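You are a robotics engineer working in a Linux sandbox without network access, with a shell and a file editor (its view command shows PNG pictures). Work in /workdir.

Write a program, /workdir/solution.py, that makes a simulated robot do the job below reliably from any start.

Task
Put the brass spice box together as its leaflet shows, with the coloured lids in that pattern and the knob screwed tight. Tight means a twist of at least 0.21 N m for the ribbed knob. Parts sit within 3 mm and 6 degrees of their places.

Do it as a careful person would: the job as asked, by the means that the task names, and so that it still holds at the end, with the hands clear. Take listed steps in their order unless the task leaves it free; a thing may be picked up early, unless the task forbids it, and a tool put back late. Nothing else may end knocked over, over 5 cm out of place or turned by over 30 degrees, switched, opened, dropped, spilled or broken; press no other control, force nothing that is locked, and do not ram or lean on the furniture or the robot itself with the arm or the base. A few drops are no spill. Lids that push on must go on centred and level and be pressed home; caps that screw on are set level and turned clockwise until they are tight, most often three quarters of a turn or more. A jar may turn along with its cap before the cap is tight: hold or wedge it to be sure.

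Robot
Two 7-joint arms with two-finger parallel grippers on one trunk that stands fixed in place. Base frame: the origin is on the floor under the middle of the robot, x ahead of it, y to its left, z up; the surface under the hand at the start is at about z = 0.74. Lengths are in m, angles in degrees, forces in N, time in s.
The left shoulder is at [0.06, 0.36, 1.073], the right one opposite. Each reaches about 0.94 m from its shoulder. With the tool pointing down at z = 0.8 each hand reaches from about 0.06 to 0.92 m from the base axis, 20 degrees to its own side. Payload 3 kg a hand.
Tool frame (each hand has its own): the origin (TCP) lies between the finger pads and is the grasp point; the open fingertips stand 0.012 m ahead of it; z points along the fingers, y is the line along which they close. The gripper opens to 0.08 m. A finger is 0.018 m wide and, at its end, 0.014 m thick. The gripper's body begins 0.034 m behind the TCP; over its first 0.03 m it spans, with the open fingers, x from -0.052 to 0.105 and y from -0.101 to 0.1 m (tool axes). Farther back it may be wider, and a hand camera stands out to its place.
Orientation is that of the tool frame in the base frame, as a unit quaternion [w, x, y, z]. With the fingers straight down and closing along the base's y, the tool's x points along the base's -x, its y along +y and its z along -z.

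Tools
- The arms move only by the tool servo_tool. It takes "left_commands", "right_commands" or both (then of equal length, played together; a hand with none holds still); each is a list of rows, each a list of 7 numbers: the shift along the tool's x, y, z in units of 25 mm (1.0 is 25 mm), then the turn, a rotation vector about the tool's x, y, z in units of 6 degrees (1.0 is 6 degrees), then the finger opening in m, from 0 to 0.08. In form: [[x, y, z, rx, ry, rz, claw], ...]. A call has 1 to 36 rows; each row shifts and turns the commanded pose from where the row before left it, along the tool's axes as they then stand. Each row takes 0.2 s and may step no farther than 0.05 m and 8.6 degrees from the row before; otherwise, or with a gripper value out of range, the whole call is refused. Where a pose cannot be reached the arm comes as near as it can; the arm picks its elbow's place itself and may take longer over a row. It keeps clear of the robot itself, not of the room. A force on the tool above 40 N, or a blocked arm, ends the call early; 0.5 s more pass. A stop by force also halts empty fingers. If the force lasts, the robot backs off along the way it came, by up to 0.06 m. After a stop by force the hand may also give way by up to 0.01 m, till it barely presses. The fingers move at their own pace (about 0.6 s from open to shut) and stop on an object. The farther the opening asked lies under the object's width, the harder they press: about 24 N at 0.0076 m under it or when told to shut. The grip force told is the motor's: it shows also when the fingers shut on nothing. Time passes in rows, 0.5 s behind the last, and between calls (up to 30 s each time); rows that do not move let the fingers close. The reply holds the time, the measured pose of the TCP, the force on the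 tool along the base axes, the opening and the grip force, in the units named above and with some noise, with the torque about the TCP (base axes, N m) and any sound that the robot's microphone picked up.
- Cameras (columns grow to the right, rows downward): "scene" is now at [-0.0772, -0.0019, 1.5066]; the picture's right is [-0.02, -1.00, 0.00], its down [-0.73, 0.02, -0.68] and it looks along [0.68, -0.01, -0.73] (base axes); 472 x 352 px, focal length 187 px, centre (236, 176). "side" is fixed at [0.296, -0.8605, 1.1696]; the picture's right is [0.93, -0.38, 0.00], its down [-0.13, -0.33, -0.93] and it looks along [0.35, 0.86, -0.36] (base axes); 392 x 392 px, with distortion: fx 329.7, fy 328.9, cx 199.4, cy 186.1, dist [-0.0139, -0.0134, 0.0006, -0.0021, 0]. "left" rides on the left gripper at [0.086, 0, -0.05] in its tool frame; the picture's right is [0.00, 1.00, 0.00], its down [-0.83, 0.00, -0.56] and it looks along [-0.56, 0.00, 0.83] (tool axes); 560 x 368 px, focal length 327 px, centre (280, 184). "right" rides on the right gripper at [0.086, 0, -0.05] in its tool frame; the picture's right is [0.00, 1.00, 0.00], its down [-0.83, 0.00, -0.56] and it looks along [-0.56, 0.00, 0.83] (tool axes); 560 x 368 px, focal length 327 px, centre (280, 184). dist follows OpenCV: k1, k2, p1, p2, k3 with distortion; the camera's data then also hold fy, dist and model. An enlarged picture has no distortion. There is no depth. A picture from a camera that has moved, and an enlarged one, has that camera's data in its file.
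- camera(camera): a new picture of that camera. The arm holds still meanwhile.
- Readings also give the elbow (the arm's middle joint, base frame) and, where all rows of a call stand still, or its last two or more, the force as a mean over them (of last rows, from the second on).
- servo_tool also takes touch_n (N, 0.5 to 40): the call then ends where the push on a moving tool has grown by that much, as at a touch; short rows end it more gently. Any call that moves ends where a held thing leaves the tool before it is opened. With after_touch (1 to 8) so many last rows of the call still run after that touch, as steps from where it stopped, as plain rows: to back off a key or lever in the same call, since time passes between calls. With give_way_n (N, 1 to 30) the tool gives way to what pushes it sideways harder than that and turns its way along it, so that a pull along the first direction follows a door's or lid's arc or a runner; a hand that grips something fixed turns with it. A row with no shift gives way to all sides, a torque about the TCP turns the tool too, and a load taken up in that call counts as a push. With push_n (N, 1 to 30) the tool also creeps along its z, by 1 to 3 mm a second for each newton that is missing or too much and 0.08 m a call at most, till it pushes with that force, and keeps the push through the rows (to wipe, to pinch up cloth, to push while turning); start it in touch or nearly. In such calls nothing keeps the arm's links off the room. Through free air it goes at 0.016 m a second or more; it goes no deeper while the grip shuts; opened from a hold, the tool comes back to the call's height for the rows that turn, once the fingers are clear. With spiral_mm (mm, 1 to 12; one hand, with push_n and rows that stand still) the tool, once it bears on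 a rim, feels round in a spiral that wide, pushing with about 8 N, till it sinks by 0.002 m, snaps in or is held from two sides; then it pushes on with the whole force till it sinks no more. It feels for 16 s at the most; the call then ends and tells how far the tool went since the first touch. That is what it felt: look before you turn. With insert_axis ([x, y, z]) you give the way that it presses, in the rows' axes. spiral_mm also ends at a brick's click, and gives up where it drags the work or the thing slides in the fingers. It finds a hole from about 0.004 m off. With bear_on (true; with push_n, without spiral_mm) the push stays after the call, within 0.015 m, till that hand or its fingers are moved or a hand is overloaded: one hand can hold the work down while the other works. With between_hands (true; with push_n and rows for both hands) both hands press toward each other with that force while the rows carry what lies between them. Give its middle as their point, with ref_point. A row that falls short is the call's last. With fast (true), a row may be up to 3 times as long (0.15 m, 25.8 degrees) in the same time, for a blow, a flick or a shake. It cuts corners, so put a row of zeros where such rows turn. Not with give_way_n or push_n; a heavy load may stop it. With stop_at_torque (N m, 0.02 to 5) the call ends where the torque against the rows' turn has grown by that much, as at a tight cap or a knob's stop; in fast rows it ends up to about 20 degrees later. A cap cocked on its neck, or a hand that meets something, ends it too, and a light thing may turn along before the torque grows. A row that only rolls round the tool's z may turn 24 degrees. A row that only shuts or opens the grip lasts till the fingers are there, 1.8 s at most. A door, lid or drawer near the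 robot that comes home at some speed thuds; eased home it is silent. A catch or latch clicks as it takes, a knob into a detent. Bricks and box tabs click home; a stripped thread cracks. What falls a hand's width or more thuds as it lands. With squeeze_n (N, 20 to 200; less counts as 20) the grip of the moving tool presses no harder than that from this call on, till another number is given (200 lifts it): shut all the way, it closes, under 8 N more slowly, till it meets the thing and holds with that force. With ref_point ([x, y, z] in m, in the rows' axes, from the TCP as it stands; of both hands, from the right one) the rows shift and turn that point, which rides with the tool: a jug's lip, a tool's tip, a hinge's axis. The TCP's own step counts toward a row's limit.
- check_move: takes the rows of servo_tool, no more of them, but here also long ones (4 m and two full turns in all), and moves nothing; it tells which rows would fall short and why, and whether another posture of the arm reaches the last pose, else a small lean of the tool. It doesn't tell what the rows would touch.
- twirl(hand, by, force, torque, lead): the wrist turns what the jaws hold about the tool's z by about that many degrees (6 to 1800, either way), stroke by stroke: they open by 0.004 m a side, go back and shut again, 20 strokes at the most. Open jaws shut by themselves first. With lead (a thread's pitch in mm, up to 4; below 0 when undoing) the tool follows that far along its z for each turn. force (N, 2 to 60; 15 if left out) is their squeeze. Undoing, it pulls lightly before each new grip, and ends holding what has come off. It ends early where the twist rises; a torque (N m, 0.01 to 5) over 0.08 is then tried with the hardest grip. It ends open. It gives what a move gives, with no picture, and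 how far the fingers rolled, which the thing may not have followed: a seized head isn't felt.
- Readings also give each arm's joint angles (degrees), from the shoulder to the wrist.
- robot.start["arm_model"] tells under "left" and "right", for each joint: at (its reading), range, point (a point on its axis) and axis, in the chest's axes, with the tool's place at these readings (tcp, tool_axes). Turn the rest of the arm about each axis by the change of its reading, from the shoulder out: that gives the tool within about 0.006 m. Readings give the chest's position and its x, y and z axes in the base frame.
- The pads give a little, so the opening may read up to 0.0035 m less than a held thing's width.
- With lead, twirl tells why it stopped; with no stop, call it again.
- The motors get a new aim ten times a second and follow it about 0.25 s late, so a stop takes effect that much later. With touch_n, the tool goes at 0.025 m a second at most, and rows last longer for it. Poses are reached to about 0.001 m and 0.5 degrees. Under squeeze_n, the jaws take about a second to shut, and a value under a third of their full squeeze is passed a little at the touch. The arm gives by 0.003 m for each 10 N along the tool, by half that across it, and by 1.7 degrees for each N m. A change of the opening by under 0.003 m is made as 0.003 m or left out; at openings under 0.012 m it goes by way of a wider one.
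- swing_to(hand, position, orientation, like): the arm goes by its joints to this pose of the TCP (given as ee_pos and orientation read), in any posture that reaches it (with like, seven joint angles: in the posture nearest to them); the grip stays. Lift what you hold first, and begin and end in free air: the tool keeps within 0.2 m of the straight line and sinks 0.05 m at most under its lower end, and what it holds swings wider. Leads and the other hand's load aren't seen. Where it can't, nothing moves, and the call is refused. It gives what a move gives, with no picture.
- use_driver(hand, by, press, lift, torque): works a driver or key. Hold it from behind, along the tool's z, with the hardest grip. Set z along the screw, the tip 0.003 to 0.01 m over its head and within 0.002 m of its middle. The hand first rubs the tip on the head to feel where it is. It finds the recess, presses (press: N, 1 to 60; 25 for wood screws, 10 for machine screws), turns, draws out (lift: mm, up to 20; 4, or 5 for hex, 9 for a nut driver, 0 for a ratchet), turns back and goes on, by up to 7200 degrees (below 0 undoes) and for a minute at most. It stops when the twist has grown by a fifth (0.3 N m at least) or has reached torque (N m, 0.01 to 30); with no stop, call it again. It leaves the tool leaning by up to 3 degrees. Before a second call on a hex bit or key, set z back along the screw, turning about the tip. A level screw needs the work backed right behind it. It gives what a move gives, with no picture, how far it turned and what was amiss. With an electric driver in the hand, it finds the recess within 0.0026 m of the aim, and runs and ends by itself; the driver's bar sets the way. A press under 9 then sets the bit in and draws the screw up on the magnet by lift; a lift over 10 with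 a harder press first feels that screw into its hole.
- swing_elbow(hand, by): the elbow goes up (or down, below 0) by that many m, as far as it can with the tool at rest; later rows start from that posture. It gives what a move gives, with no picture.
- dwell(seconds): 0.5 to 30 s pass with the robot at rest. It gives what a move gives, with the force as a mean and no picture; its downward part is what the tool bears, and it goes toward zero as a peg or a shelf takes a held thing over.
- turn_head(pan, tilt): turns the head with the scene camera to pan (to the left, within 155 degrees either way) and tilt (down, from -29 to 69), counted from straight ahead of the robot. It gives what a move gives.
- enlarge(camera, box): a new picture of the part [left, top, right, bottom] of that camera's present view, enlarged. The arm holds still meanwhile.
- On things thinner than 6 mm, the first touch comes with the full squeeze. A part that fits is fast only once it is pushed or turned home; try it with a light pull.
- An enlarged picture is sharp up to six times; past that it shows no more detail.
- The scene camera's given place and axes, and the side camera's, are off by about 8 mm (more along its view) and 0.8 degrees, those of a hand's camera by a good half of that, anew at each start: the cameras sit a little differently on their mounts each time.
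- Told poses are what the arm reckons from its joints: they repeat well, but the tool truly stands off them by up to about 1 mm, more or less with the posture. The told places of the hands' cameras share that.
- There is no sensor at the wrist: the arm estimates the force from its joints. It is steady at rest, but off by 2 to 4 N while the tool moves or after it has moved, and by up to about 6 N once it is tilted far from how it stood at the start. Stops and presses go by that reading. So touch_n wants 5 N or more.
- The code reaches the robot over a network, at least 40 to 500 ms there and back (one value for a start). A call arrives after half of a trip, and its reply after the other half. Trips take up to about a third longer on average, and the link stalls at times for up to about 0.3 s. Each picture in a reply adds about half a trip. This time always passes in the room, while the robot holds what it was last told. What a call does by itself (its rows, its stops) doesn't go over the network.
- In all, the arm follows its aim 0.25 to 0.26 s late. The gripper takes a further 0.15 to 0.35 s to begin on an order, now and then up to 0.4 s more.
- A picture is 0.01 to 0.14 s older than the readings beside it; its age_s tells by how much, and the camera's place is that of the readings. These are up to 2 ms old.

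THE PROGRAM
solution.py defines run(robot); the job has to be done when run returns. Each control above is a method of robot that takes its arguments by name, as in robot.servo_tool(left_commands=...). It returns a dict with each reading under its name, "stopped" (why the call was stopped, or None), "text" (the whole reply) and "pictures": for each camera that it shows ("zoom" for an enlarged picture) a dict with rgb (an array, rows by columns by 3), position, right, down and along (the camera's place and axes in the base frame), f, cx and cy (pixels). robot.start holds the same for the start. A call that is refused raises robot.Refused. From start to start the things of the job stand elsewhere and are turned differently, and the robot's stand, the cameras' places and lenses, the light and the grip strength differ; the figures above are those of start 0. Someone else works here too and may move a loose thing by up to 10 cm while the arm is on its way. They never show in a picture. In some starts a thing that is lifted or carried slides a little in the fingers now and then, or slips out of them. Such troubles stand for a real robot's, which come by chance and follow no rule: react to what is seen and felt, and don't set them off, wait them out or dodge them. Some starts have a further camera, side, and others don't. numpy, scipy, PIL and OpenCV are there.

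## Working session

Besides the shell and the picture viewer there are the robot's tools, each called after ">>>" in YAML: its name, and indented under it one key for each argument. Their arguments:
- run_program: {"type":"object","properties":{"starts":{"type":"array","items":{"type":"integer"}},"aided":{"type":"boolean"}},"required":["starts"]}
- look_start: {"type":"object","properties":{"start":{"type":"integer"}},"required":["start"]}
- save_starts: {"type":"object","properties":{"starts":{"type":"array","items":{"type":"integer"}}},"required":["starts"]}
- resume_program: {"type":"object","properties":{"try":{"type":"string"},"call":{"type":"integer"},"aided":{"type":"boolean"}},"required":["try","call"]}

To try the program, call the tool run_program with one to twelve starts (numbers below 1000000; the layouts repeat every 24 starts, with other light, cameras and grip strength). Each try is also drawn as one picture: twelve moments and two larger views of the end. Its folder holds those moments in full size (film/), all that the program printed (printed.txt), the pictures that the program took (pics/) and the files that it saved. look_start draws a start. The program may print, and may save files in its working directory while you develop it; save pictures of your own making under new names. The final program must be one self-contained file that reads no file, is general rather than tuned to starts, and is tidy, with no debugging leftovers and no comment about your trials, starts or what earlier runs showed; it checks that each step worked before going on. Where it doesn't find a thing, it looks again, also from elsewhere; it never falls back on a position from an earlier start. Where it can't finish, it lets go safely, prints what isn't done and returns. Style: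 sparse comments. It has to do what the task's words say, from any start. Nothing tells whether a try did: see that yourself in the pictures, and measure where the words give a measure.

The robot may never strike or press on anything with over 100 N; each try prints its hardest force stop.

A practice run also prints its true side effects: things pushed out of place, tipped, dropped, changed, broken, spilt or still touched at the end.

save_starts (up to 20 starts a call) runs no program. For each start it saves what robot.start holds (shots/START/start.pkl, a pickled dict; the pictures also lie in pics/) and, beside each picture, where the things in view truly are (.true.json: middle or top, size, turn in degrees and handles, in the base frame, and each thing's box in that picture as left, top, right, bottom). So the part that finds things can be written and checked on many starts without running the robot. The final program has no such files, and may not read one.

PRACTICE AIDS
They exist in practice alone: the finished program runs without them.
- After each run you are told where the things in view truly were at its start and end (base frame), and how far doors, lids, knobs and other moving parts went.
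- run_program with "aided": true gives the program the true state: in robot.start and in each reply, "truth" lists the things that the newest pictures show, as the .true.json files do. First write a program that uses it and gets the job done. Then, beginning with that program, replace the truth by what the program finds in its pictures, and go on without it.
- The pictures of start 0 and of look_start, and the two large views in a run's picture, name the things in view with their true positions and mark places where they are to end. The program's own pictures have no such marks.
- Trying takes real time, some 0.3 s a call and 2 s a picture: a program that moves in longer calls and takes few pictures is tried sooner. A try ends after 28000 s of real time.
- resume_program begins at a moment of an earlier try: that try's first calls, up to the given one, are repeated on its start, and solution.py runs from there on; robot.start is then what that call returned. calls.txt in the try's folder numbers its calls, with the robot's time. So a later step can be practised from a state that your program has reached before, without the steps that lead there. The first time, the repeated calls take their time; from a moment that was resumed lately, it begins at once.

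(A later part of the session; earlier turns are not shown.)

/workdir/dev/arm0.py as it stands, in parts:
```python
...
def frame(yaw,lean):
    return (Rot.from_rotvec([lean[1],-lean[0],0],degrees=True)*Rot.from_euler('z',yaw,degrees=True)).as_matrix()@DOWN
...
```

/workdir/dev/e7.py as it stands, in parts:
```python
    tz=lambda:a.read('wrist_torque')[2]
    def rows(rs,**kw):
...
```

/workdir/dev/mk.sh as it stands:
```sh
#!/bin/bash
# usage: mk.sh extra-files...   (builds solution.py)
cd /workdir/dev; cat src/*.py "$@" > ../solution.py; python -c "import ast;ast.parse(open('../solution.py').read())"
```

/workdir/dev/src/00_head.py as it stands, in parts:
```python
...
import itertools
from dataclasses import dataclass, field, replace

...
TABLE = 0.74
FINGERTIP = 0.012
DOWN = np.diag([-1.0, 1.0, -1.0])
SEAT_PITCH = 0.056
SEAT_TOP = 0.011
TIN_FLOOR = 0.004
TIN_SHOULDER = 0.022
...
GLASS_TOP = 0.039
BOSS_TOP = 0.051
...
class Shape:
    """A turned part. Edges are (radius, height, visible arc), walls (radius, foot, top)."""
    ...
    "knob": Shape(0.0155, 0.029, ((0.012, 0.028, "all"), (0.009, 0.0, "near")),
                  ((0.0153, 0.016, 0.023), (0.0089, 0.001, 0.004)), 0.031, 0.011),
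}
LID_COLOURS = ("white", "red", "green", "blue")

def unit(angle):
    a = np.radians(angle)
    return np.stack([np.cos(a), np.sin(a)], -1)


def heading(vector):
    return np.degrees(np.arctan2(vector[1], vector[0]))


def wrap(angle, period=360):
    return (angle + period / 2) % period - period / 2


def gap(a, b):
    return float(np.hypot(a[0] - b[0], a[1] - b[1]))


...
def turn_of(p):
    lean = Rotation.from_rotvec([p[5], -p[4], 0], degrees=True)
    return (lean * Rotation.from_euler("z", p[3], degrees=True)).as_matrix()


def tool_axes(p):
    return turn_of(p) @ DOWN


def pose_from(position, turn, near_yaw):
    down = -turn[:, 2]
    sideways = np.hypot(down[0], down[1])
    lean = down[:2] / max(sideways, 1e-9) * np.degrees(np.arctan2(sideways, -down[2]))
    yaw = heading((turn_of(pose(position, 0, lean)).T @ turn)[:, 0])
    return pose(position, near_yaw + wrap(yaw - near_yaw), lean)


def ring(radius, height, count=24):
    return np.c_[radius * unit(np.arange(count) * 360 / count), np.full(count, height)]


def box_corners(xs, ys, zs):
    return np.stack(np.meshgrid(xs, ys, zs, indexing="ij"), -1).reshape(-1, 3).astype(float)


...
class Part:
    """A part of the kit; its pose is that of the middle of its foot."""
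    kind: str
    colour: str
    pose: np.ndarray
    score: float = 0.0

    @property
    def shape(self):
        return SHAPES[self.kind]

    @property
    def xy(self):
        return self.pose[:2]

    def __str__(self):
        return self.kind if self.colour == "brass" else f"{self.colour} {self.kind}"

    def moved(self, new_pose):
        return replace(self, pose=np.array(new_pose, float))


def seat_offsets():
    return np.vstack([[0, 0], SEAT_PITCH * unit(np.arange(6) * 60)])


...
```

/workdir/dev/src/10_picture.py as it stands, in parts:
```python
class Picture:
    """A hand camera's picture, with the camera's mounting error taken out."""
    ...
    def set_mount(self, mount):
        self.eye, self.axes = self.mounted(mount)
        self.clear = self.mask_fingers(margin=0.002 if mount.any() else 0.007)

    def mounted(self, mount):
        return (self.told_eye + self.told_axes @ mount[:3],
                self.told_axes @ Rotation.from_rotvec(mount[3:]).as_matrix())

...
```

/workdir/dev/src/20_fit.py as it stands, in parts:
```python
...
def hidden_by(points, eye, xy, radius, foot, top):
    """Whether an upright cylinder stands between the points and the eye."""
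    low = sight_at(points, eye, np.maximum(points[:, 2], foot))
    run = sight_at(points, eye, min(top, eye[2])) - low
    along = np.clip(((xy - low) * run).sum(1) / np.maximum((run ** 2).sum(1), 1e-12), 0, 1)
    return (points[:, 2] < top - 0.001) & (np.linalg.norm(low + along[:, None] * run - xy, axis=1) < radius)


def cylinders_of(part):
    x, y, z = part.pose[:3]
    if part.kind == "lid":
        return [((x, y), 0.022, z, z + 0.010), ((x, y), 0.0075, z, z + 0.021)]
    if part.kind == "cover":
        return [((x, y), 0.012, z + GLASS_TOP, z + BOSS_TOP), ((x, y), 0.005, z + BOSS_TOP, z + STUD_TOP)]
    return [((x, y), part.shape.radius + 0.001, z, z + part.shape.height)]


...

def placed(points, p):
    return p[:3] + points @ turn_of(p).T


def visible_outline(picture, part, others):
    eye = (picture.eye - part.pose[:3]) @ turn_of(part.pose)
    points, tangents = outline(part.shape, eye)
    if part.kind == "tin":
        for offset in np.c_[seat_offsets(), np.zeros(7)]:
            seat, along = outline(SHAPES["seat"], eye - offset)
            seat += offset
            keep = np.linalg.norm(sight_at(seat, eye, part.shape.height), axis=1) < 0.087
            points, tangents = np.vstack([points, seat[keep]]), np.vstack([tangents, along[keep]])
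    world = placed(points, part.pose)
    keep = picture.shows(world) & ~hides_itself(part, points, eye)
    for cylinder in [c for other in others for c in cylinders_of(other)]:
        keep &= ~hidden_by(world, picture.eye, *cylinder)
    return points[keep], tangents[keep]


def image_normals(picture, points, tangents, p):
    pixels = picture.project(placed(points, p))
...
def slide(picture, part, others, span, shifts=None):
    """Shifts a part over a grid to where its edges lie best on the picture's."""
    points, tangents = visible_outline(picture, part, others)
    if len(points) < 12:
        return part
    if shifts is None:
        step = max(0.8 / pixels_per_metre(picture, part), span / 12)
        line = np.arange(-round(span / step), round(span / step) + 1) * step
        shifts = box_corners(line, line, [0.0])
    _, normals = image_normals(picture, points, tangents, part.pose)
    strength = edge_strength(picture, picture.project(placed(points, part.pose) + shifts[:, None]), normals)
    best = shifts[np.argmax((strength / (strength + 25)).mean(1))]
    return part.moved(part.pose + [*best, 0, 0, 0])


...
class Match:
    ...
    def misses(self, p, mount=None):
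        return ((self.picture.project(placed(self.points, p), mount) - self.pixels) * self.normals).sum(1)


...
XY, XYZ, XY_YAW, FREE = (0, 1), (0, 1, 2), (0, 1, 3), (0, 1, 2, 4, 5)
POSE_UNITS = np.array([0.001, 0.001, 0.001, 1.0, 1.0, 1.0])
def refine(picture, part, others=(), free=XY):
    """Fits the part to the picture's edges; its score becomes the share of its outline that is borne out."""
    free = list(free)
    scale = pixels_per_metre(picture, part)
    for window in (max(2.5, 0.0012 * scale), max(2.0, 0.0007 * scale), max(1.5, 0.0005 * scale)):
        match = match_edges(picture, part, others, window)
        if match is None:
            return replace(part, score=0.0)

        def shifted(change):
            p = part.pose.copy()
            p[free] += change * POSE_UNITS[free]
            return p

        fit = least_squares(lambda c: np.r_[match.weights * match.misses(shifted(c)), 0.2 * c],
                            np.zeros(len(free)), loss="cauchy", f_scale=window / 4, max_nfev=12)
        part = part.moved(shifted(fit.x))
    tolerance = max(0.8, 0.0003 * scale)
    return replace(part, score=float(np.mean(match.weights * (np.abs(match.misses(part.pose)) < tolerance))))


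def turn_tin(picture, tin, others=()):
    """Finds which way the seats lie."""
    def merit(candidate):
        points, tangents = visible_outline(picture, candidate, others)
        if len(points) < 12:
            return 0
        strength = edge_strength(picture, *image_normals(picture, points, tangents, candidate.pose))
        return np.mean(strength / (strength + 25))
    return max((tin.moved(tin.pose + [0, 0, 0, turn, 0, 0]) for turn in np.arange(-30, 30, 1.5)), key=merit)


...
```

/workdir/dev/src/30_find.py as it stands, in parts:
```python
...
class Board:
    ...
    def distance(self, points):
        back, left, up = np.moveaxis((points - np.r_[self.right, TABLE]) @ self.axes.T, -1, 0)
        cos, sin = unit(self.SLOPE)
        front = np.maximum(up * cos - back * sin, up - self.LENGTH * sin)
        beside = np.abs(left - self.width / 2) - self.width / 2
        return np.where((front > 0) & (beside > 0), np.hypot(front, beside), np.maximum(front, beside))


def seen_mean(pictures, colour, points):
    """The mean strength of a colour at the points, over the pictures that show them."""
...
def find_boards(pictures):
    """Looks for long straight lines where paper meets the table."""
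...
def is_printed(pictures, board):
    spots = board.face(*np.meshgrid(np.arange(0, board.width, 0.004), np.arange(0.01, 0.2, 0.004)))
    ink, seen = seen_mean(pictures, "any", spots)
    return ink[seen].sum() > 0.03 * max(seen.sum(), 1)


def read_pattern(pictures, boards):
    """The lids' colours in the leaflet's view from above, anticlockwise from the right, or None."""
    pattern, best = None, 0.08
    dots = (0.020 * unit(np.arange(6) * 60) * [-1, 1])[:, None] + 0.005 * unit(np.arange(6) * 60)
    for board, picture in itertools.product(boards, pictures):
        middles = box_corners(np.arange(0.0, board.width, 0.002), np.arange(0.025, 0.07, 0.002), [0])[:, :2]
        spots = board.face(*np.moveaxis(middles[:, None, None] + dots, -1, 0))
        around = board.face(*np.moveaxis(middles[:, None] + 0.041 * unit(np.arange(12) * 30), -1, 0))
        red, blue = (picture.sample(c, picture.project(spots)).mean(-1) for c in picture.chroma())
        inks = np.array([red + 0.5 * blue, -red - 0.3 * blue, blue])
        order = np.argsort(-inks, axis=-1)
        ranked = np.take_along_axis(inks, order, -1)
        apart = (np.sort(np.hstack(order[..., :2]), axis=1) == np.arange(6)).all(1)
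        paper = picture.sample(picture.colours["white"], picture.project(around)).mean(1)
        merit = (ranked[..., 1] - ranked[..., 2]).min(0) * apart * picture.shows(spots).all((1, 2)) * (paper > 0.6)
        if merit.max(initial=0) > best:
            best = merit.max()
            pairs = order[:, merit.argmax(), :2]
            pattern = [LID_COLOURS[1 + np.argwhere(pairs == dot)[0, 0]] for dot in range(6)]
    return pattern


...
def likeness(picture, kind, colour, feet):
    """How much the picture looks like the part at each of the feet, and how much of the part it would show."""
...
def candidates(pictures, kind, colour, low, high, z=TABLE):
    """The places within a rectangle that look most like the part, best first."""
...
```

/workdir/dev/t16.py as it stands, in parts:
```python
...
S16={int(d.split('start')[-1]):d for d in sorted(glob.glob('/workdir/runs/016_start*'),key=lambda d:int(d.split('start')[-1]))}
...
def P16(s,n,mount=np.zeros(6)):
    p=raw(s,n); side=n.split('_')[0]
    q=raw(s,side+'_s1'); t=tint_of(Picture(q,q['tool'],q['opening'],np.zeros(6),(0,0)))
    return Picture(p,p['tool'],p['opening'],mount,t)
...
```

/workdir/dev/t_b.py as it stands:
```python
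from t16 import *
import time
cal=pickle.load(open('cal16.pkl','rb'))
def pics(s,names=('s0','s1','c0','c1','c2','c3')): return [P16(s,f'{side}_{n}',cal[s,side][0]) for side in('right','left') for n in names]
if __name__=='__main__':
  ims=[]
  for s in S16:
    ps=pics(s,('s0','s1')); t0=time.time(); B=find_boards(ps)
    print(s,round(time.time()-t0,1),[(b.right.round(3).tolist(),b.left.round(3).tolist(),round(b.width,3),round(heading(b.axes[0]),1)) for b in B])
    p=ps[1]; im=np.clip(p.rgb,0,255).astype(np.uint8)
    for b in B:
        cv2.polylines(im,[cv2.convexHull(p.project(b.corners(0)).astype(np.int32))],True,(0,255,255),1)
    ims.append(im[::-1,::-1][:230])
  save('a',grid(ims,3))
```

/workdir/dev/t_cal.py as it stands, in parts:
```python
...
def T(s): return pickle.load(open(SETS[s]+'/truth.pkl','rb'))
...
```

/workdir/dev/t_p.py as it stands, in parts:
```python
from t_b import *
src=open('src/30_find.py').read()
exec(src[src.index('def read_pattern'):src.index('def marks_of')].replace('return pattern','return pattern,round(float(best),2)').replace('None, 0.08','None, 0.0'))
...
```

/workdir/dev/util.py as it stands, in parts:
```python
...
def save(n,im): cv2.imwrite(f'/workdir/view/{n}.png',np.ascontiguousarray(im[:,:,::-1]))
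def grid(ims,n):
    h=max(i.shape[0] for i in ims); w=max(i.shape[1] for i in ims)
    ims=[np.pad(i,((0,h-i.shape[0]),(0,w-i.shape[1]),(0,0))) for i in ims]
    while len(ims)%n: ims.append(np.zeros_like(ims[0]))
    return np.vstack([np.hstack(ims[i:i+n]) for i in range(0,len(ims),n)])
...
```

```bash
cd /workdir/dev; python - <<'E'
s=open('src/30_find.py').read()
a=s.index('    ink, seen = seen_mean(pictures, "any", spots)'); b=s.index('\n\ndef read_pattern')
s=s[:a]+'''    inks = [seen_mean(pictures, colour, spots) for colour in ("orange", "red", "green", "blue")]
    return sum(ink.sum() / max(seen.sum(), 1) for ink, seen in inks) > 0.004
'''+s[b:]
s=s.rstrip('\n')+'''


def find_clutter(pictures):
    """Posts that stand for whatever coloured things are left in the pictures."""
    xs, ys, zs = np.arange(0.25, 1.0, 0.012), np.arange(-0.66, 0.6, 0.012), TABLE + np.arange(0.004, 0.06, 0.01)
    columns = box_corners(xs, ys, zs).reshape(-1, len(zs), 3)
    heights = np.cumprod(seen_mean(pictures, "any", columns)[0] > 0.7, axis=1).sum(1)
    return [Part("post", "", pose(column[height - 1])) for column, height in zip(columns, heights) if height]


'''
open('src/30_find.py','w').write(s)

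s=open('src/00_head.py').read()
s=s.replace('''0.031, 0.011),
}''','''0.031, 0.011),
    "post": Shape(0.009, 0.008, ()),
}''')
s=s.replace('from dataclasses import dataclass, field, replace','from collections import Counter\nfrom dataclasses import dataclass, replace')
s=s.replace('''    score: float = 0.0

''','''    score: float = 0.0
    contents: tuple = ()

''')
a=s.index('def seat_offsets')
s=s[:a].rstrip('\n')+'''

    def holding(self, inner):
        """A part given in this one's frame, as it stands in the base frame."""
        return inner.moved(pose(placed(inner.pose[:3], self.pose), self.pose[3]))


SEATS = np.vstack([[0, 0], SEAT_PITCH * unit(np.arange(6) * 60)])


'''
s=s.replace('''def ring(radius''','''def placed(points, p):
    return p[:3] + points @ turn_of(p).T


def shifted(p, shift):
    return p + np.r_[shift, np.zeros(6 - len(shift))]


def raised(p, height):
    return shifted(p, (0, 0, height))


def backed(p, distance):
    return shifted(p, -distance * tool_axes(p)[:, 2])


def turned(p, angle):
    return shifted(p, (0, 0, 0, angle))


def ring(radius''')
open('src/00_head.py','w').write(s)

s=open('src/20_fit.py').read()
s=s.replace('''def placed(points, p):
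    return p[:3] + points @ turn_of(p).T


''','')
s=s.replace('np.c_[seat_offsets(), np.zeros(7)]','np.c_[SEATS, np.zeros(7)]')
s=s.replace('''    x, y, z = part.pose[:3]
    if part.kind == "lid":''','''    x, y, z = part.pose[:3]
    if part.kind in ("tin", "post"):
        return []
    if part.kind == "lid":''')
s=s.replace('''    for cylinder in [c for other in others for c in cylinders_of(other)]:
        keep &= ~hidden_by(world, picture.eye, *cylinder)
    return points[keep], tangents[keep]
''','''    contents = [part.holding(inner) for inner in part.contents]
    for cylinder in [c for other in (*others, *contents) for c in cylinders_of(other)]:
        keep &= ~hidden_by(world, picture.eye, *cylinder)
    points, tangents = points[keep], tangents[keep]
    for inner, standing in zip(part.contents, contents):
        more, along = visible_outline(picture, standing, [*others, *(c for c in contents if c is not standing)])
        points, tangents = np.vstack([points, more + inner.pose[:3]]), np.vstack([tangents, along])
    return points, tangents
''')
s=s.replace('''        def shifted(change):''','''        def changed(change):''').replace('match.misses(shifted(c))','match.misses(changed(c))').replace('part.moved(shifted(fit.x))','part.moved(changed(fit.x))')
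s=s.replace("part.moved(part.pose + [*best, 0, 0, 0])","part.moved(shifted(part.pose, best))").replace("tin.moved(tin.pose + [0, 0, 0, turn, 0, 0])","tin.moved(turned(tin.pose, turn))")
s=s.replace('''def turn_tin''','''def locate(picture, part, others, span, free=XY):
    return refine(picture, refine(picture, slide(picture, part, others, span), others, free), others, free)


def turn_tin''')
open('src/20_fit.py','w').write(s)
E
cat > src/45_clear.py <<'E'
def shell(xs, ys, zs, spacing):
    """Points on the faces of a box."""
    points = box_corners(*(np.linspace(*span, int(abs(span[1] - span[0]) / spacing) + 2) for span in (xs, ys, zs)))
    return points[((points == points.min(0)) | (points == points.max(0))).any(1)]


HAND_BODY = np.vstack([shell((-0.022, 0.022), (-0.102, 0.102), (-0.06, -0.034), 0.02),
                       shell((-0.032, 0.032), (-0.102, 0.102), (-0.10, -0.075), 0.035),
                       shell((-0.052, -0.03), (-0.018, 0.018), (-0.088, -0.042), 0.025),
                       shell((0.068, 0.106), (-0.018, 0.018), (-0.088, -0.045), 0.025),
                       *(ring(0.055, z, 12) for z in (-0.12, -0.16, -0.2, -0.25))])


def hand_points(opening):
    inner = opening / 2
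    finger = np.vstack([shell((-0.009, 0.009), (inner, inner + 0.0136), (-0.007, FINGERTIP), 0.008),
                        shell((-0.0105, 0.0105), (inner + 0.01, inner + 0.026), (-0.034, -0.022), 0.015)])
    return np.vstack([finger, finger * [1, -1, 1], HAND_BODY])


def disc(radius, height):
    return np.vstack([ring(r, height, int(r / 0.002) + 1) for r in np.linspace(0, radius, int(radius / 0.012) + 2)])


def hull_of(part, margin):
    top = max([inner.pose[2] + inner.shape.height for inner in part.contents] + [part.shape.height])
    rim = min(top, 0.062 if part.contents else GLASS_TOP)
    radius = part.shape.radius + margin
    return part.pose[:3] + np.vstack([ring(radius, 0), ring(radius, rim + margin), ring(0.016, top + margin)])


def tubes_of(part):
    """A part as upright tubes: (x, y, inner radius, outer radius, top)."""
    x, y, z = part.pose[:3]
    tubes = {"tin": [(0.089, 0.097, 0.031), (-1, 0.097, SEAT_TOP)],
             "lid": [(-1, 0.0215, 0.010), (-1, 0.0065, 0.020)],
             "cover": [(-1, 0.0975, GLASS_TOP), (-1, 0.011, BOSS_TOP), (-1, 0.004, 0.067)]}
    return [(x, y, inner, outer, z + top) for inner, outer, top in
            tubes.get(part.kind, [(-1, part.shape.radius, part.shape.height)])]


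def clearance(points, poses, parts, boards):
    """For each pose of the tool, the least distance (up to 0.03 m) from its points to the parts and leaflets."""
    least = np.full(len(poses), 0.03)
    tubes = np.array([tube for part in parts for tube in tubes_of(part)]).reshape(-1, 5)
    for index, p in enumerate(poses):
        world = p[:3] + points @ tool_axes(p).T
        low = world[world[:, 2] < tubes[:, 4].max(initial=0) + 0.03]
        x, y, inner, outer, top = tubes[np.hypot(*(tubes[:, :2] - p[:2]).T) < tubes[:, 3] + 0.25].T[..., None]
        radius = np.hypot(low[:, 0] - x, low[:, 1] - y)
        beside, above = np.maximum(inner - radius, radius - outer), low[:, 2] - top
        away = np.where((beside > 0) & (above > 0), np.hypot(beside, above), np.maximum(beside, above))
        off_table = (p[2] + HAND_BODY @ tool_axes(p)[2]).min() - TABLE
        least[index] = min(away.min(initial=0.03), off_table, *(board.distance(world).min() for board in boards))
    return least


E
cat > src/50_arm.py <<'E'
class Mishap(Exception):
    """Something did not go as planned."""


def path_through(poses, step, turn=8.4):
    path = [poses[0]]
    for goal in poses[1:]:
        change = goal - path[-1]
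        count = int(max(np.linalg.norm(change[:3]) / step, (abs(change[3]) + np.hypot(*change[4:])) / turn)) + 1
        path += list(path[-1] + change * np.arange(1, count + 1)[:, None] / count)
    return path


def frame_of(p):
    return np.vstack([np.c_[turn_of(p), p[:3]], [0, 0, 0, 1]])


def pose_of(frame, near_yaw):
    return pose_from(frame[:3, 3], frame[:3, :3], near_yaw)


class Grip:
    """How a part sits between the fingers."""

    def __init__(self, part, tool):
        self.part = part
        self.frame = np.linalg.inv(frame_of(tool)) @ frame_of(pose(part.pose[:3], tool[3], part.pose[4:]))
        self.seeming = self.frame

    def part_at(self, tool):
        return self.part.moved(pose_of(frame_of(tool) @ self.frame, tool[3]))

    def tool_for(self, foot, yaw):
        return pose_of(frame_of(pose(foot, yaw)) @ np.linalg.inv(self.frame), yaw)

    def points(self):
        """The part's underside in the tool's axes."""
        return (self.frame[:3, 3] + disc(self.part.shape.radius, 0) @ self.frame[:3, :3].T) @ DOWN

    def seen_in(self, picture):
        expected = self.part.moved(pose_of(frame_of(picture.tool) @ self.seeming, picture.tool[3]))
        seen = fit_held(picture, expected)
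        slid = np.linalg.norm(seen.pose[:3] - expected.pose[:3]) > 0.001 or gap(seen.pose[4:], expected.pose[4:]) > 5
        return np.linalg.inv(frame_of(picture.tool)) @ frame_of(seen.pose), slid and seen.score > 0.4

    def remember(self, picture):
        """Notes how the part looks in this grip, so that only changes count later."""
        self.seeming, _ = self.seen_in(picture)

    def follow(self, picture):
        seeming, slid = self.seen_in(picture)
        if slid:
            self.frame, self.seeming = seeming @ np.linalg.inv(self.seeming) @ self.frame, seeming


class Arm:
    FLANGE, WRIST_OFFSET, STRETCH = 0.207, 0.088, 0.7194
    ROLL_RANGE = (-194, 104)

    def __init__(self, robot, side, readings):
        self.robot, self.side, self.readings = robot, side, readings
        self.sign = 1 if side == "left" else -1
        self.shoulder = np.array([0.06, 0.36 * self.sign, 1.073])
        self.parking = pose((0.4, 0.45 * self.sign, 1.05))
        self.claw = min(self.read("opening"), 0.08)
        self.mount, self.tint = np.zeros(6), None
        self.calibrated = False
        self.grip = None

    def read(self, name):
        return self.readings[f"{self.side}_{name}"]

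    def call(self, name, **arguments):
        try:
            reply = getattr(self.robot, name)(**arguments)
        except self.robot.Refused as refusal:
            self.readings.update(self.robot.dwell(seconds=0.5))
            raise Mishap(f"the robot refused a call: {refusal}") from refusal
        self.readings.update(reply)
        return reply

    @property
    def pose(self):
        w, x, y, z = self.read("orientation")
        position = np.array(self.read("ee_pos"))
        near_yaw = self.bearing(position) + self.sign * self.read("joint angles")[6]
        return pose_from(position, Rotation.from_quat([x, y, z, w]).as_matrix() @ DOWN, near_yaw)

    def points(self):
        hand = hand_points(self.read("opening"))
        return np.vstack([hand, self.grip.points()]) if self.grip else hand

    def bearing(self, p):
        return heading(p[:2] - self.shoulder[:2])

    def slack(self, p):
        """How much farther the arm could stretch from this pose."""
        along = tool_axes(p)[:, 2]
        line = p[:3] - self.FLANGE * along - self.shoulder
        ahead = line @ along
        return self.STRETCH - np.hypot(ahead, np.linalg.norm(line - ahead * along) - self.WRIST_OFFSET)

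    def roll(self, p):
        """About where the last joint stands at this pose."""
        outward = (p[:3] - self.shoulder) @ turn_of(p)
        plain = p[3] - self.bearing(p)
        return self.sign * (plain + wrap(-heading(outward) - plain))

    def yaws(self, p, spacing):
        low, high = sorted(self.bearing(p) + self.sign * np.array(self.ROLL_RANGE))
        return np.arange(low - 30, high + 30, spacing)

    def reaches(self, p, slack=0.01):
        return self.slack(p) > slack and self.ROLL_RANGE[0] < self.roll(p) < self.ROLL_RANGE[1]

    def rows(self, path):
        rows = []
        for start, end in zip(path, path[1:]):
            axes = tool_axes(start)
            turn = Rotation.from_matrix(axes.T @ tool_axes(end)).as_rotvec(degrees=True)
            rows.append(np.r_[(end - start)[:3] @ axes / 0.025, turn / 6, self.claw].tolist())
        return rows

    def can_pass(self, poses):
        rows = self.rows(path_through([self.pose, *poses], 0.12, 25))
        return len(rows) <= 36 and "fall short" not in self.call("check_move", **{f"{self.side}_commands": rows})["text"]

    def play(self, rows, **options):
        """Returns why the arm stopped, if it did."""
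        stopped = None
        while rows and not stopped:
            stopped = self.call("servo_tool", **{f"{self.side}_commands": rows[:36]}, **options)["stopped"]
            rows = rows[36:]
        if self.grip and self.read("opening") < 0.6 * self.grip.part.shape.grip_width:
            part, self.grip = self.grip.part, None
            raise Mishap(f"the {part} slipped out of the fingers")
        return stopped

    def move(self, *poses, step=0.04, **options):
        return self.play(self.rows(path_through([self.pose, *poses, poses[-1]], step)), **options)

    def go(self, *poses, step=0.04):
        stopped = self.move(*poses, step=step)
        if stopped or self.miss(poses[-1]) > 0.012:
            raise Mishap(f"the {self.side} arm fell short: {stopped}")

    def miss(self, goal):
        """The distance to a pose, with a degree counted as a millimetre."""
        return np.linalg.norm((goal - self.pose) / POSE_UNITS) / 1000

    def settle(self, goal, within=0.0005):
        for _ in range(3):
            if self.miss(goal) > within:
                self.go(goal, step=0.015)

    def feel(self, goal, force=7):
        """Moves slowly to the goal or to a touch, and returns how far it stays off."""
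        for touch in (force, force + 3):
            if not self.move(goal, step=0.004, touch_n=touch) or np.linalg.norm((goal - self.pose)[:3]) < 0.003:
                break
        return np.linalg.norm((goal - self.pose)[:3])

    def still(self, count, **options):
        return self.play([[0.0] * 6 + [self.claw]] * count, **options)

    def press_down(self, force, count, **options):
        self.still(count, push_n=force, insert_axis=(-tool_axes(self.pose)[2]).tolist(), **options)

    def twist(self, angle, step, **options):
        """Rolls the hand clockwise as seen from above."""
        count = int(abs(angle) / step) + 1
        return self.play([[0.0] * 5 + [angle / count / 6, self.claw]] * count + [[0.0] * 6 + [self.claw]], **options)

    def set_claw(self, opening, **options):
        if opening != self.claw:
            self.claw, self.grip = opening, None
            self.still(2, **options)

    def look(self):
        shot = self.call("camera", camera=self.side)["pictures"][self.side]
        picture = Picture(shot, self.pose, self.read("opening"), self.mount, self.tint)
        self.tint = picture.tint
        return picture


E
cat > src/60_bench.py <<'E'
WORKSPACE = ((0.22, -0.62), (1.02, 0.62))
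FOOT_HEIGHTS = {"cup": TIN_FLOOR, "lid": 0.032, "cover": TIN_SHOULDER, "washer": TIN_SHOULDER + BOSS_TOP,
                "knob": TIN_SHOULDER + BOSS_TOP + 0.006}


def steps_for(pattern):
    """The parts in the leaflet's order, each at its place in the tin's frame."""
    order = [("cup", "brass", seat) for seat in SEATS]
    order += [("lid", colour, seat) for colour, seat in zip(["white", *pattern], SEATS)]
    order += [("cover", "brass", SEATS[0]), ("washer", "orange", SEATS[0]), ("knob", "brass", SEATS[0])]
    return [Part(kind, colour, pose([*seat, FOOT_HEIGHTS[kind]])) for kind, colour, seat in order]


def alike(part, other):
    return (part.kind, part.colour) == (other.kind, other.colour)


class Bench:
    """What is known of the things on the table."""

    def __init__(self):
        self.tin, self.steps = None, None
        self.boards, self.loose, self.clutter, self.mistaken = [], [], [], []

    @property
    def todo(self):
        return [step for step in self.steps if step not in self.tin.contents]

    def things(self, but=None):
        if self.tin is None:
            return []
        fitted = [self.tin.holding(step) for step in self.tin.contents if step is not but]
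        return [part for part in (self.tin, *fitted, *self.loose, *self.clutter) if part is not but]

    def room(self, points, poses, but=None):
        return clearance(points, poses, self.things(but), self.boards)

    def read_leaflet(self, pictures):
        self.boards = find_boards(pictures)
        pattern = read_pattern(pictures, self.boards)
        if pattern is None:
            raise Mishap("the leaflet cannot be read")
        self.steps = steps_for(pattern)

    def find_tin(self, pictures):
        found = candidates(pictures, "tin", "brass", *WORKSPACE)
        if not found:
            raise Mishap("the tin is not in view")
        self.tin = found[0]

    def take_stock(self, pictures):
        """Finds the parts that still lie on the table."""
        def blank(corners):
            for picture in pictures:
                picture.blank(corners)

        for corners in [board.corners(0.002) for board in self.boards] + [hull_of(self.tin, 0.002)]:
            blank(corners)
        wanted = Counter((step.kind, step.colour) for step in self.todo)
        self.loose = []
        for group in ([key for key in wanted if key[0] == "cover"], [key for key in wanted if key[0] != "cover"]):
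            found = [part for key in group for part in candidates(pictures, *key, *WORKSPACE)]
            for part in sorted(found, key=lambda part: -part.score):
                taken = any(gap(part.xy, other.xy) < 0.7 * (part.shape.radius + other.shape.radius) for other in self.loose)
                known = any(alike(part, other) and gap(part.xy, other.xy) < 0.01 for other in self.mistaken)
                if wanted[part.kind, part.colour] and part.score > 0.5 and not taken and not known:
                    wanted[part.kind, part.colour] -= 1
                    self.loose.append(part)
            for part in self.loose:
                blank(hull_of(part, 0.004))
        self.clutter = find_clutter(pictures)


E
cat > src/65_plan.py <<'E'
HOVER, LIFT, STROKE = 0.06, 0.046, 180
TILTS = (8, 16, 24, 32, 40, 46, 52, 58)


def wide_opening(part):
    return part.shape.grip_width + 0.015


def release_opening(part):
    return part.shape.grip_width + (0.004 if part.kind == "cup" else 0.009)


def grasp_pose(part, yaw, tilt=0, aside=0.0):
    """The fingers close along a level line; a tilted hand takes the part with the low corner of its pads."""
    p = pose((0, 0, 0), yaw, tilt * unit(yaw))
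    axes = tool_axes(p)
    contact = axes @ [aside + 0.006 * np.clip(-4 * axes[2, 0], -1, 1), 0, FINGERTIP]
    drop = 0.009 * abs(axes[2, 0]) - FINGERTIP * axes[2, 2]
    return shifted(p, part.pose[:3] + [-contact[0], -contact[1], part.shape.grip_height + drop])


def ranked(poses, rooms, ample, cost):
    """The poses that touch nothing, those with more room and less cost first."""
    merits = [min(room, ample) * 1000 - cost(p) for p, room in zip(poses, rooms)]
    return [poses[index] for index in np.argsort(merits)[::-1] if rooms[index] > 0.001]


@dataclass
class Plan:
    arm: Arm
    part: Part
    grasps: list
    receivers: tuple = ()


class Planner:
    def __init__(self, bench, arms):
        self.bench, self.arms = bench, arms

    def grasps(self, arm, part, tilts=(0,), aside=0.0, things=None):
        poses = [grasp_pose(part, yaw, tilt, aside) for tilt in tilts for yaw in arm.yaws(part.pose, 7.5)]
        poses = [p for p in poses if arm.reaches(p, 0.01 - 0.0002 * np.hypot(*p[4:]))]
        things = self.bench.things(part) if things is None else things
        hand = hand_points(wide_opening(part))
        rooms = np.min([clearance(hand, [backed(p, back) for p in poses], things, self.bench.boards)
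                        for back in (0, 0.025)], 0)
        return ranked(poses, rooms, 0.01, lambda p: 0.12 * np.hypot(*p[4:]) + 0.01 * abs(arm.roll(p) + 30))

    def fittings(self, arm, step, grip):
        """Poses of the tool that set a held part in its place."""
        foot = self.bench.tin.holding(step).pose[:3]
        poses = [grip.tool_for(foot, yaw) for yaw in arm.yaws(foot, 5)]
        poses = [p for p in poses if arm.reaches(p) and (step.kind != "knob" or arm.reaches(turned(p, -STROKE)))]
        rooms = self.bench.room(hand_points(release_opening(step)), poses)
        return ranked(poses, rooms, 0.005, lambda p: 0.004 * abs(arm.roll(turned(p, -STROKE / 2 * (step.kind == "knob"))) + 45))

    def best_aside(self, arm, step):
        """How far off the middle of the pads to hold a part, so that the fingers fit beside its place; or None."""
        best, most = None, 0.0
        for aside in (0.0, 0.004, -0.004) if step.kind == "cup" else (0.0,):
            poses = self.fittings(arm, step, Grip(step, grasp_pose(step, 0, 0, aside)))[:1]
            room = min(self.bench.room(hand_points(release_opening(step)), poses).max(initial=0), 0.004)
            if room > most + 0.0005:
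                best, most = aside, room
        return best

    def plans(self, step):
        """Ways to go on: fit a part directly, or else bring one nearer, or else clear what is in its way."""
        parts = [part for part in self.bench.loose if alike(part, step)]
        asides = {arm: aside for arm in self.arms if (aside := self.best_aside(arm, step)) is not None}
        if not parts or not asides:
            raise Mishap(f"no {step} is in reach of its place" if parts else f"no {step} is to be seen")
        pairs = sorted(itertools.product(self.arms, parts), key=lambda pair: gap(pair[0].shoulder, pair[1].xy))
        for arm, part in pairs:
            if arm in asides:
                yield Plan(arm, part, self.grasps(arm, part, aside=asides[arm]))
        tilts = (0, *TILTS, *np.negative(TILTS))
        for arm, part in pairs:
            yield Plan(arm, part, self.grasps(arm, part, tilts), tuple(asides))
        for arm, part in pairs:
            fixed = [thing for thing in self.bench.things(part) if thing not in self.bench.loose]
            for grasp in self.grasps(arm, part, tilts, things=fixed)[:1]:
                hand = hand_points(wide_opening(part))
                for other in self.bench.loose:
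                    if other is not part and clearance(hand, [grasp, backed(grasp, 0.025)], [other], ()).min() < 0.004:
                        yield Plan(arm, other, self.grasps(arm, other, tilts), tuple(self.arms))

    def free_spots(self, arm, grip, tool, receivers):
        """Poses of the tool that set a held part down, well apart from other things and near enough for a receiver."""
        start = grip.part_at(tool).xy
        feet = box_corners(np.arange(0.36, 0.72, 0.02), np.arange(-0.4, 0.41, 0.02), [TABLE])
        footprint = disc(grip.part.shape.radius + 0.025, 0)
        for foot in sorted(feet, key=lambda foot: gap(foot, start)):
            if gap(foot, grip.part.xy) > 0.07 and any(gap(foot, other.shoulder) < 0.75 for other in receivers):
                p = grip.tool_for(foot, tool[3])
                if (arm.reaches(p) and self.bench.room(footprint, [pose(foot + [0, 0, 0.004])], grip.part) > 0.002
                        and self.bench.room(hand_points(wide_opening(grip.part)), [p, backed(p, 0.03)], grip.part).min() > 0.008):
                    yield p

    def routes(self, arm, goal):
        """Clear ways from the hand's pose to the goal, the low and direct ones first."""
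        start, points = arm.pose, arm.points()
        needed = min(0.01, *(self.bench.room(points, [start, goal]) - 0.002))
        for pull, rise in sorted(itertools.product((0, 0.08, 0.18), (0, 0.015, 0.03, 0.05, 0.08, 0.14)), key=sum):
            level = min(start[2], goal[2]) + rise
            ends = [raised(p, max(level - p[2], 0)) for p in (start, goal)]
            inner = [shifted(p, -unit(arm.bearing(p)) * np.clip(gap(p, arm.shoulder) - 0.55, 0, pull)) for p in ends]
            via = [start, ends[0], *inner, ends[1], goal]
            via = [p for before, p in zip(via, via[1:]) if not np.allclose(before, p)] or [goal]
            if self.bench.room(points, path_through([start, *via], 0.012, 6)).min() > needed:
                yield via


E
cat > src/70_job.py <<'E'
SURVEY_VIEWS = (((0.64, 0.2, 1.1), -5), ((0.45, 0.2, 1.08), -25), ((0.62, 0.45, 1.1), -5))
SURVEY_SHIFTS = ((0, 0), (-0.05, -0.09), (0.01, 0.07), (-0.09, 0.03))
THREAD_PITCH, THREAD_LENGTH = 0.00125, 0.009
TIGHT = 0.27
MISHAP_LIMIT = 25


class Job:
    def __init__(self, robot):
        readings = dict(robot.start)
        self.arms = [Arm(robot, side, readings) for side in ("right", "left")]
        self.bench = Bench()
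        self.planner = Planner(self.bench, self.arms)
        self.surveys = 0
        self.tight = False

    def other(self, arm):
        return self.arms[arm is self.arms[0]]

    def travel(self, arm, goals, before=lambda goal: (goal,)):
        """Heads for the first goal in reach. Of the poses that lead up to it, the hand stops at the first."""
        for goal in itertools.islice(goals, 8):
            first, *rest = before(goal)
            for via in itertools.islice(self.planner.routes(arm, first), 4):
                if arm.can_pass([*via, *rest]):
                    arm.go(*via)
                    return goal
        return None

    def visit(self, arm, goals, before=lambda goal: (goal,)):
        goal = self.travel(arm, goals, before)
        if goal is None:
            raise Mishap(f"the {arm.side} hand finds no clear way")
        return goal

    def park(self, arm):
        if arm.miss(arm.parking) > 0.02:
            self.visit(arm, [arm.parking])

    def survey(self):
        shift = SURVEY_SHIFTS[self.surveys % len(SURVEY_SHIFTS)]
        self.surveys += 1
        views = {}
        for arm in self.arms:
            self.park(self.other(arm))
            arm.set_claw(0.0)
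            views[arm] = []
            for (x, y, z), lean in SURVEY_VIEWS:
                self.visit(arm, [pose((x + shift[0], arm.sign * (y + shift[1]), z), 0, (lean, 0))])
                views[arm].append(arm.look())
        pictures = [picture for arm in self.arms for picture in views[arm]]
        if not all(arm.calibrated for arm in self.arms):
            self.bench.read_leaflet(pictures)
            self.bench.find_tin(pictures)
            for arm in reversed(self.arms):
                self.calibrate(arm, views[arm])
            self.bench.read_leaflet(pictures)
        self.bench.take_stock(pictures)

    def calibrate(self, arm, survey):
        """Looks at the tin from four sides, to learn its pose and how the hand's camera is mounted."""
        self.park(self.other(arm))
        tin, pictures = self.bench.tin, []
        for turn, z, back, side in ((90, 0.92, 0.04, -0.07), (0, 0.86, 0, 0), (-90, 0.92, 0.04, 0.07), (-180, 0.86, 0, 0)):
            yaw = arm.bearing(tin.pose) + arm.sign * turn
            reach = tin.xy - back * unit(yaw) + side * arm.sign * unit(yaw + 90) - arm.shoulder[:2]
            x, y = arm.shoulder[:2] + reach * min(1, 0.68 / np.linalg.norm(reach))
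            self.visit(arm, [pose((min(x, 0.64), y, z), yaw + arm.sign * ease) for ease in (0, -0.15 * turn)])
            pictures.append(arm.look())
        tin = turn_tin(pictures[1], slide(pictures[1], slide(pictures[1], tin, (), 0.018), (), 0.003))
        mount, tin = calibrate([*pictures, survey[1]], tin)
        if tin.score < 0.45:
            raise Mishap("the views of the tin do not agree")
        arm.mount, arm.calibrated = mount, True
        self.bench.tin = tin.moved(pose(tin.pose[:3], -90 + wrap(tin.pose[3] + 90, 60)))
        for picture in survey:
            picture.set_mount(mount)

    def recognise(self, picture, part, span):
        seen = locate(picture, part, self.bench.things(part), span)
        if seen.score < 0.4 or likeness(picture, part.kind, part.colour, seen.pose[None, :3])[0] < 0.35:
            raise Mishap(f"the {part} is not where it was seen")
        return seen

    def pick(self, plan):
        arm, part = plan.arm, plan.part
        self.park(self.other(arm))
        arm.set_claw(wide_opening(part))
        grasp = self.travel(arm, plan.grasps, lambda p: (backed(p, HOVER), p, raised(p, LIFT)))
        if grasp is None:
            return False
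        near = part.shape.height - part.shape.grip_height + 0.008
        for span in (0.01, 0.003):
            seen = self.recognise(arm.look(), part, span)
            grasp = shifted(grasp, seen.xy - part.xy)
            part.pose = seen.pose
            arm.settle(backed(grasp, near))
        if arm.feel(grasp) > 0.003:
            raise Mishap(f"the fingers met something beside the {part}")
        arm.set_claw(0.0)
        if abs(arm.read("opening") + 0.0015 - part.shape.grip_width) > 0.0035:
            raise Mishap(f"the fingers did not close on the {part}")
        picture = arm.look()
        self.bench.loose.remove(part)
        arm.grip = Grip(locate(picture, part, (), 0.002), picture.tool)
        arm.grip.remember(picture)
        arm.go(raised(arm.pose, LIFT), step=0.02)
        return True

    def set_down(self, arm, receivers):
        grip = arm.grip
        spots = self.planner.free_spots(arm, grip, arm.pose, receivers)
        tool = self.visit(arm, spots, lambda p: (raised(p, LIFT), p, backed(p, HOVER)))
        foot = grip.part_at(tool).pose[:3]
        grip.follow(arm.look())
        tool = grip.tool_for(foot, tool[3])
        arm.go(raised(tool, 0.012), step=0.02)
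        arm.feel(raised(tool, -0.002))
        arm.set_claw(wide_opening(grip.part))
        self.bench.loose.append(grip.part.moved(pose(foot)))
        arm.go(backed(tool, HOVER), step=0.02)

    def aim(self, picture, step, held):
        """Where the held part's foot has to go, measured on what it is to rest on."""
        bench = self.bench
        tin = locate(picture, bench.tin, [*bench.loose, held], 0.005, XY_YAW)
        if tin.score < 0.3:
            raise Mishap("the tin is not where it was seen")
        bench.tin = tin
        place = tin.holding(step)
        if step.kind in ("cup", "cover"):
            return place.pose[:3]
        kind = "cup" if step.kind == "lid" else "cover"
        below = next(inner for inner in tin.contents if inner.kind == kind and gap(inner.xy, step.xy) < 0.01)
        others = [*bench.things(below), held]
        seen = locate(picture, tin.holding(below), others, 0.003)
        if kind == "cover":
            seen = refine(picture, replace(seen, kind="stud"), others)
        if seen.score < 0.3:
            raise Mishap(f"the {below} is not where it was put")
        return np.r_[seen.xy, place.pose[2] + THREAD_LENGTH * (step.kind == "knob")]

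    def insert(self, arm, step):
        """Lowers the held part into its place, and returns the tool's pose there."""
        grip = arm.grip
        tool = self.visit(arm, self.planner.fittings(arm, step, grip), lambda p: (raised(p, LIFT), p))
        for attempt in range(4):
            picture = arm.look()
            grip.follow(picture)
            tool = grip.tool_for(self.aim(picture, step, grip.part_at(picture.tool)), tool[3])
            arm.settle(raised(tool, 0.021))
            arm.feel(raised(tool, -0.003))
            if attempt and arm.pose[2] > tool[2] + 0.002:
                arm.press_down(6, 3, spiral_mm=3)
            if arm.pose[2] < tool[2] + 0.002:
                return tool
            arm.go(raised(tool, LIFT), step=0.02)
        raise Mishap(f"the {step} does not go into its place")

    def fit(self, arm, step):
        tool = self.insert(arm, step)
        if step.kind == "knob":
            self.screw(arm, step)
        arm.set_claw(release_opening(step))
        arm.go(raised(arm.pose, HOVER), step=0.02)
        place = self.bench.tin.holding(step)
        seen = locate(arm.look(), place, self.bench.things(), 0.005)
        if seen.score < 0.3 or gap(seen.xy, place.xy) > 0.0025:
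            raise Mishap(f"the {step} does not sit in its place")
        self.bench.tin.contents += (step,)

    def hold_cover(self, arm):
        """Lays the shut fingers on the cover's rim from the arm's own side, and keeps pressing."""
        def pressing(angle):
            tip = [*(self.bench.tin.xy + 0.086 * unit(angle)), TABLE + TIN_SHOULDER + GLASS_TOP + 0.009]
            return backed(pose(tip, angle, -78 * unit(angle)), FINGERTIP)

        arm.set_claw(0.0)
        poses = [pressing(arm.sign * angle) for angle in (90, 110, 70, 130)]
        poses = ranked(poses, self.bench.room(HAND_BODY, poses), 0.01, lambda p: 0.01 * abs(abs(p[3]) - 90))
        press = self.visit(arm, poses, lambda p: (raised(backed(p, 0.08), 0.04), raised(p, 0.012)))
        arm.go(raised(press, 0.012), step=0.02)
        if not 0.008 < arm.feel(raised(press, -0.015), 8) < 0.022:
            raise Mishap("the hand did not find the cover's rim")
        arm.press_down(12, 8, bear_on=True)

    def screw(self, arm, step):
        """Turns the knob stroke by stroke. The twist that goes when the fingers open is what the knob bore."""
        top, firm = arm.pose[3], 0
        strokes = int(THREAD_LENGTH / THREAD_PITCH * 360 / STROKE)
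        for stroke in range(strokes + 10):
            if stroke == 3:
                self.hold_cover(self.other(arm))
            arm.twist(STROKE, 23 if stroke < strokes - 4 else 9, stop_at_torque=0.45)
            loaded = arm.read("wrist_torque")[2]
            arm.set_claw(release_opening(step) + 0.004)
            twist = loaded - arm.read("wrist_torque")[2]
            firm += stroke > strokes / 2 and abs(twist) > TIGHT
            if firm == 2:
                self.tight = True
                return
            arm.twist(arm.pose[3] - top, 23)
            if stroke < strokes:
                arm.go(raised(arm.pose, -THREAD_PITCH * STROKE / 360))
            arm.set_claw(0.0, squeeze_n=30)
            if abs(arm.read("opening") + 0.0015 - step.shape.grip_width) > 0.0035:
                raise Mishap("the knob has left the stud")
        raise Mishap("the knob does not get tight")

    def advance(self):
        step = self.bench.todo[0]
        for plan in self.planner.plans(step):
            if plan.grasps and self.pick(plan):
                return self.set_down(plan.arm, plan.receivers) if plan.receivers else self.fit(plan.arm, step)
        raise Mishap(f"no {step} can be taken")

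    def withdraw(self):
        """Puts down what is held and takes both hands up and away."""
        for arm in self.arms:
            if arm.miss(arm.parking) < 0.02:
                continue
            if arm.grip:
                arm.move(raised(arm.pose, 0.02), step=0.02)
                self.set_down(arm, self.arms)
            elif arm.claw == 0 and arm.read("opening") > 0.002:
                arm.set_claw(min(arm.read("opening") + 0.008, 0.08))
            if arm.pose[2] < TABLE + 0.2:
                arm.move(raised(arm.pose, 0.04), step=0.02)
            self.park(arm)

    def work(self):
        for _ in range(MISHAP_LIMIT):
            try:
                self.withdraw()
                self.survey()
                while self.bench.todo:
                    self.advance()
                break
            except Mishap as mishap:
                print(f"Looking again, as {mishap}.")
        self.withdraw()


def run(robot):
    Job(robot).work()
E
cat > log.py <<'E'


# ---------------- development logging ----------------
import pickle, time, traceback, builtins
_f=open('log.txt','w'); _rec=[]; _S={'n':0,'truth':{},'clock':0,'mis':0}
def L(*a): _f.write(f"[{_S['n']} {_S['clock']:.0f}s] "+' '.join(map(str,a))+'\n'); _f.flush()
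def print(*a):
    L('PRINT',*a)
    builtins.print(*a)
def r4(p): return '('+' '.join(f'{v:.4f}' for v in p[:3])+' '+' '.join(f'{v:.1f}' for v in p[3:])+')'
def tr(part):
    key={'cup':'spice cup','lid':part.colour+' cup lid','stud':'cover'}.get(part.kind,part.kind)
    c=[t for t in _S['truth'] if key in t['name'] and (part.kind!='cup' or 'lid' not in t['name'])]
    if not c: return ''
    t=min(c,key=lambda t:gap(t['centre'],part.xy)); e=(part.xy-t['centre'][:2])*1000
    return f"T[err {e[0]:.1f} {e[1]:.1f} dz {(part.pose[2]-t['foot_top_z'][0])*1000:.1f} tilt {t['tilt']}]"
_call=Arm.call
def call(self,name,**kw):
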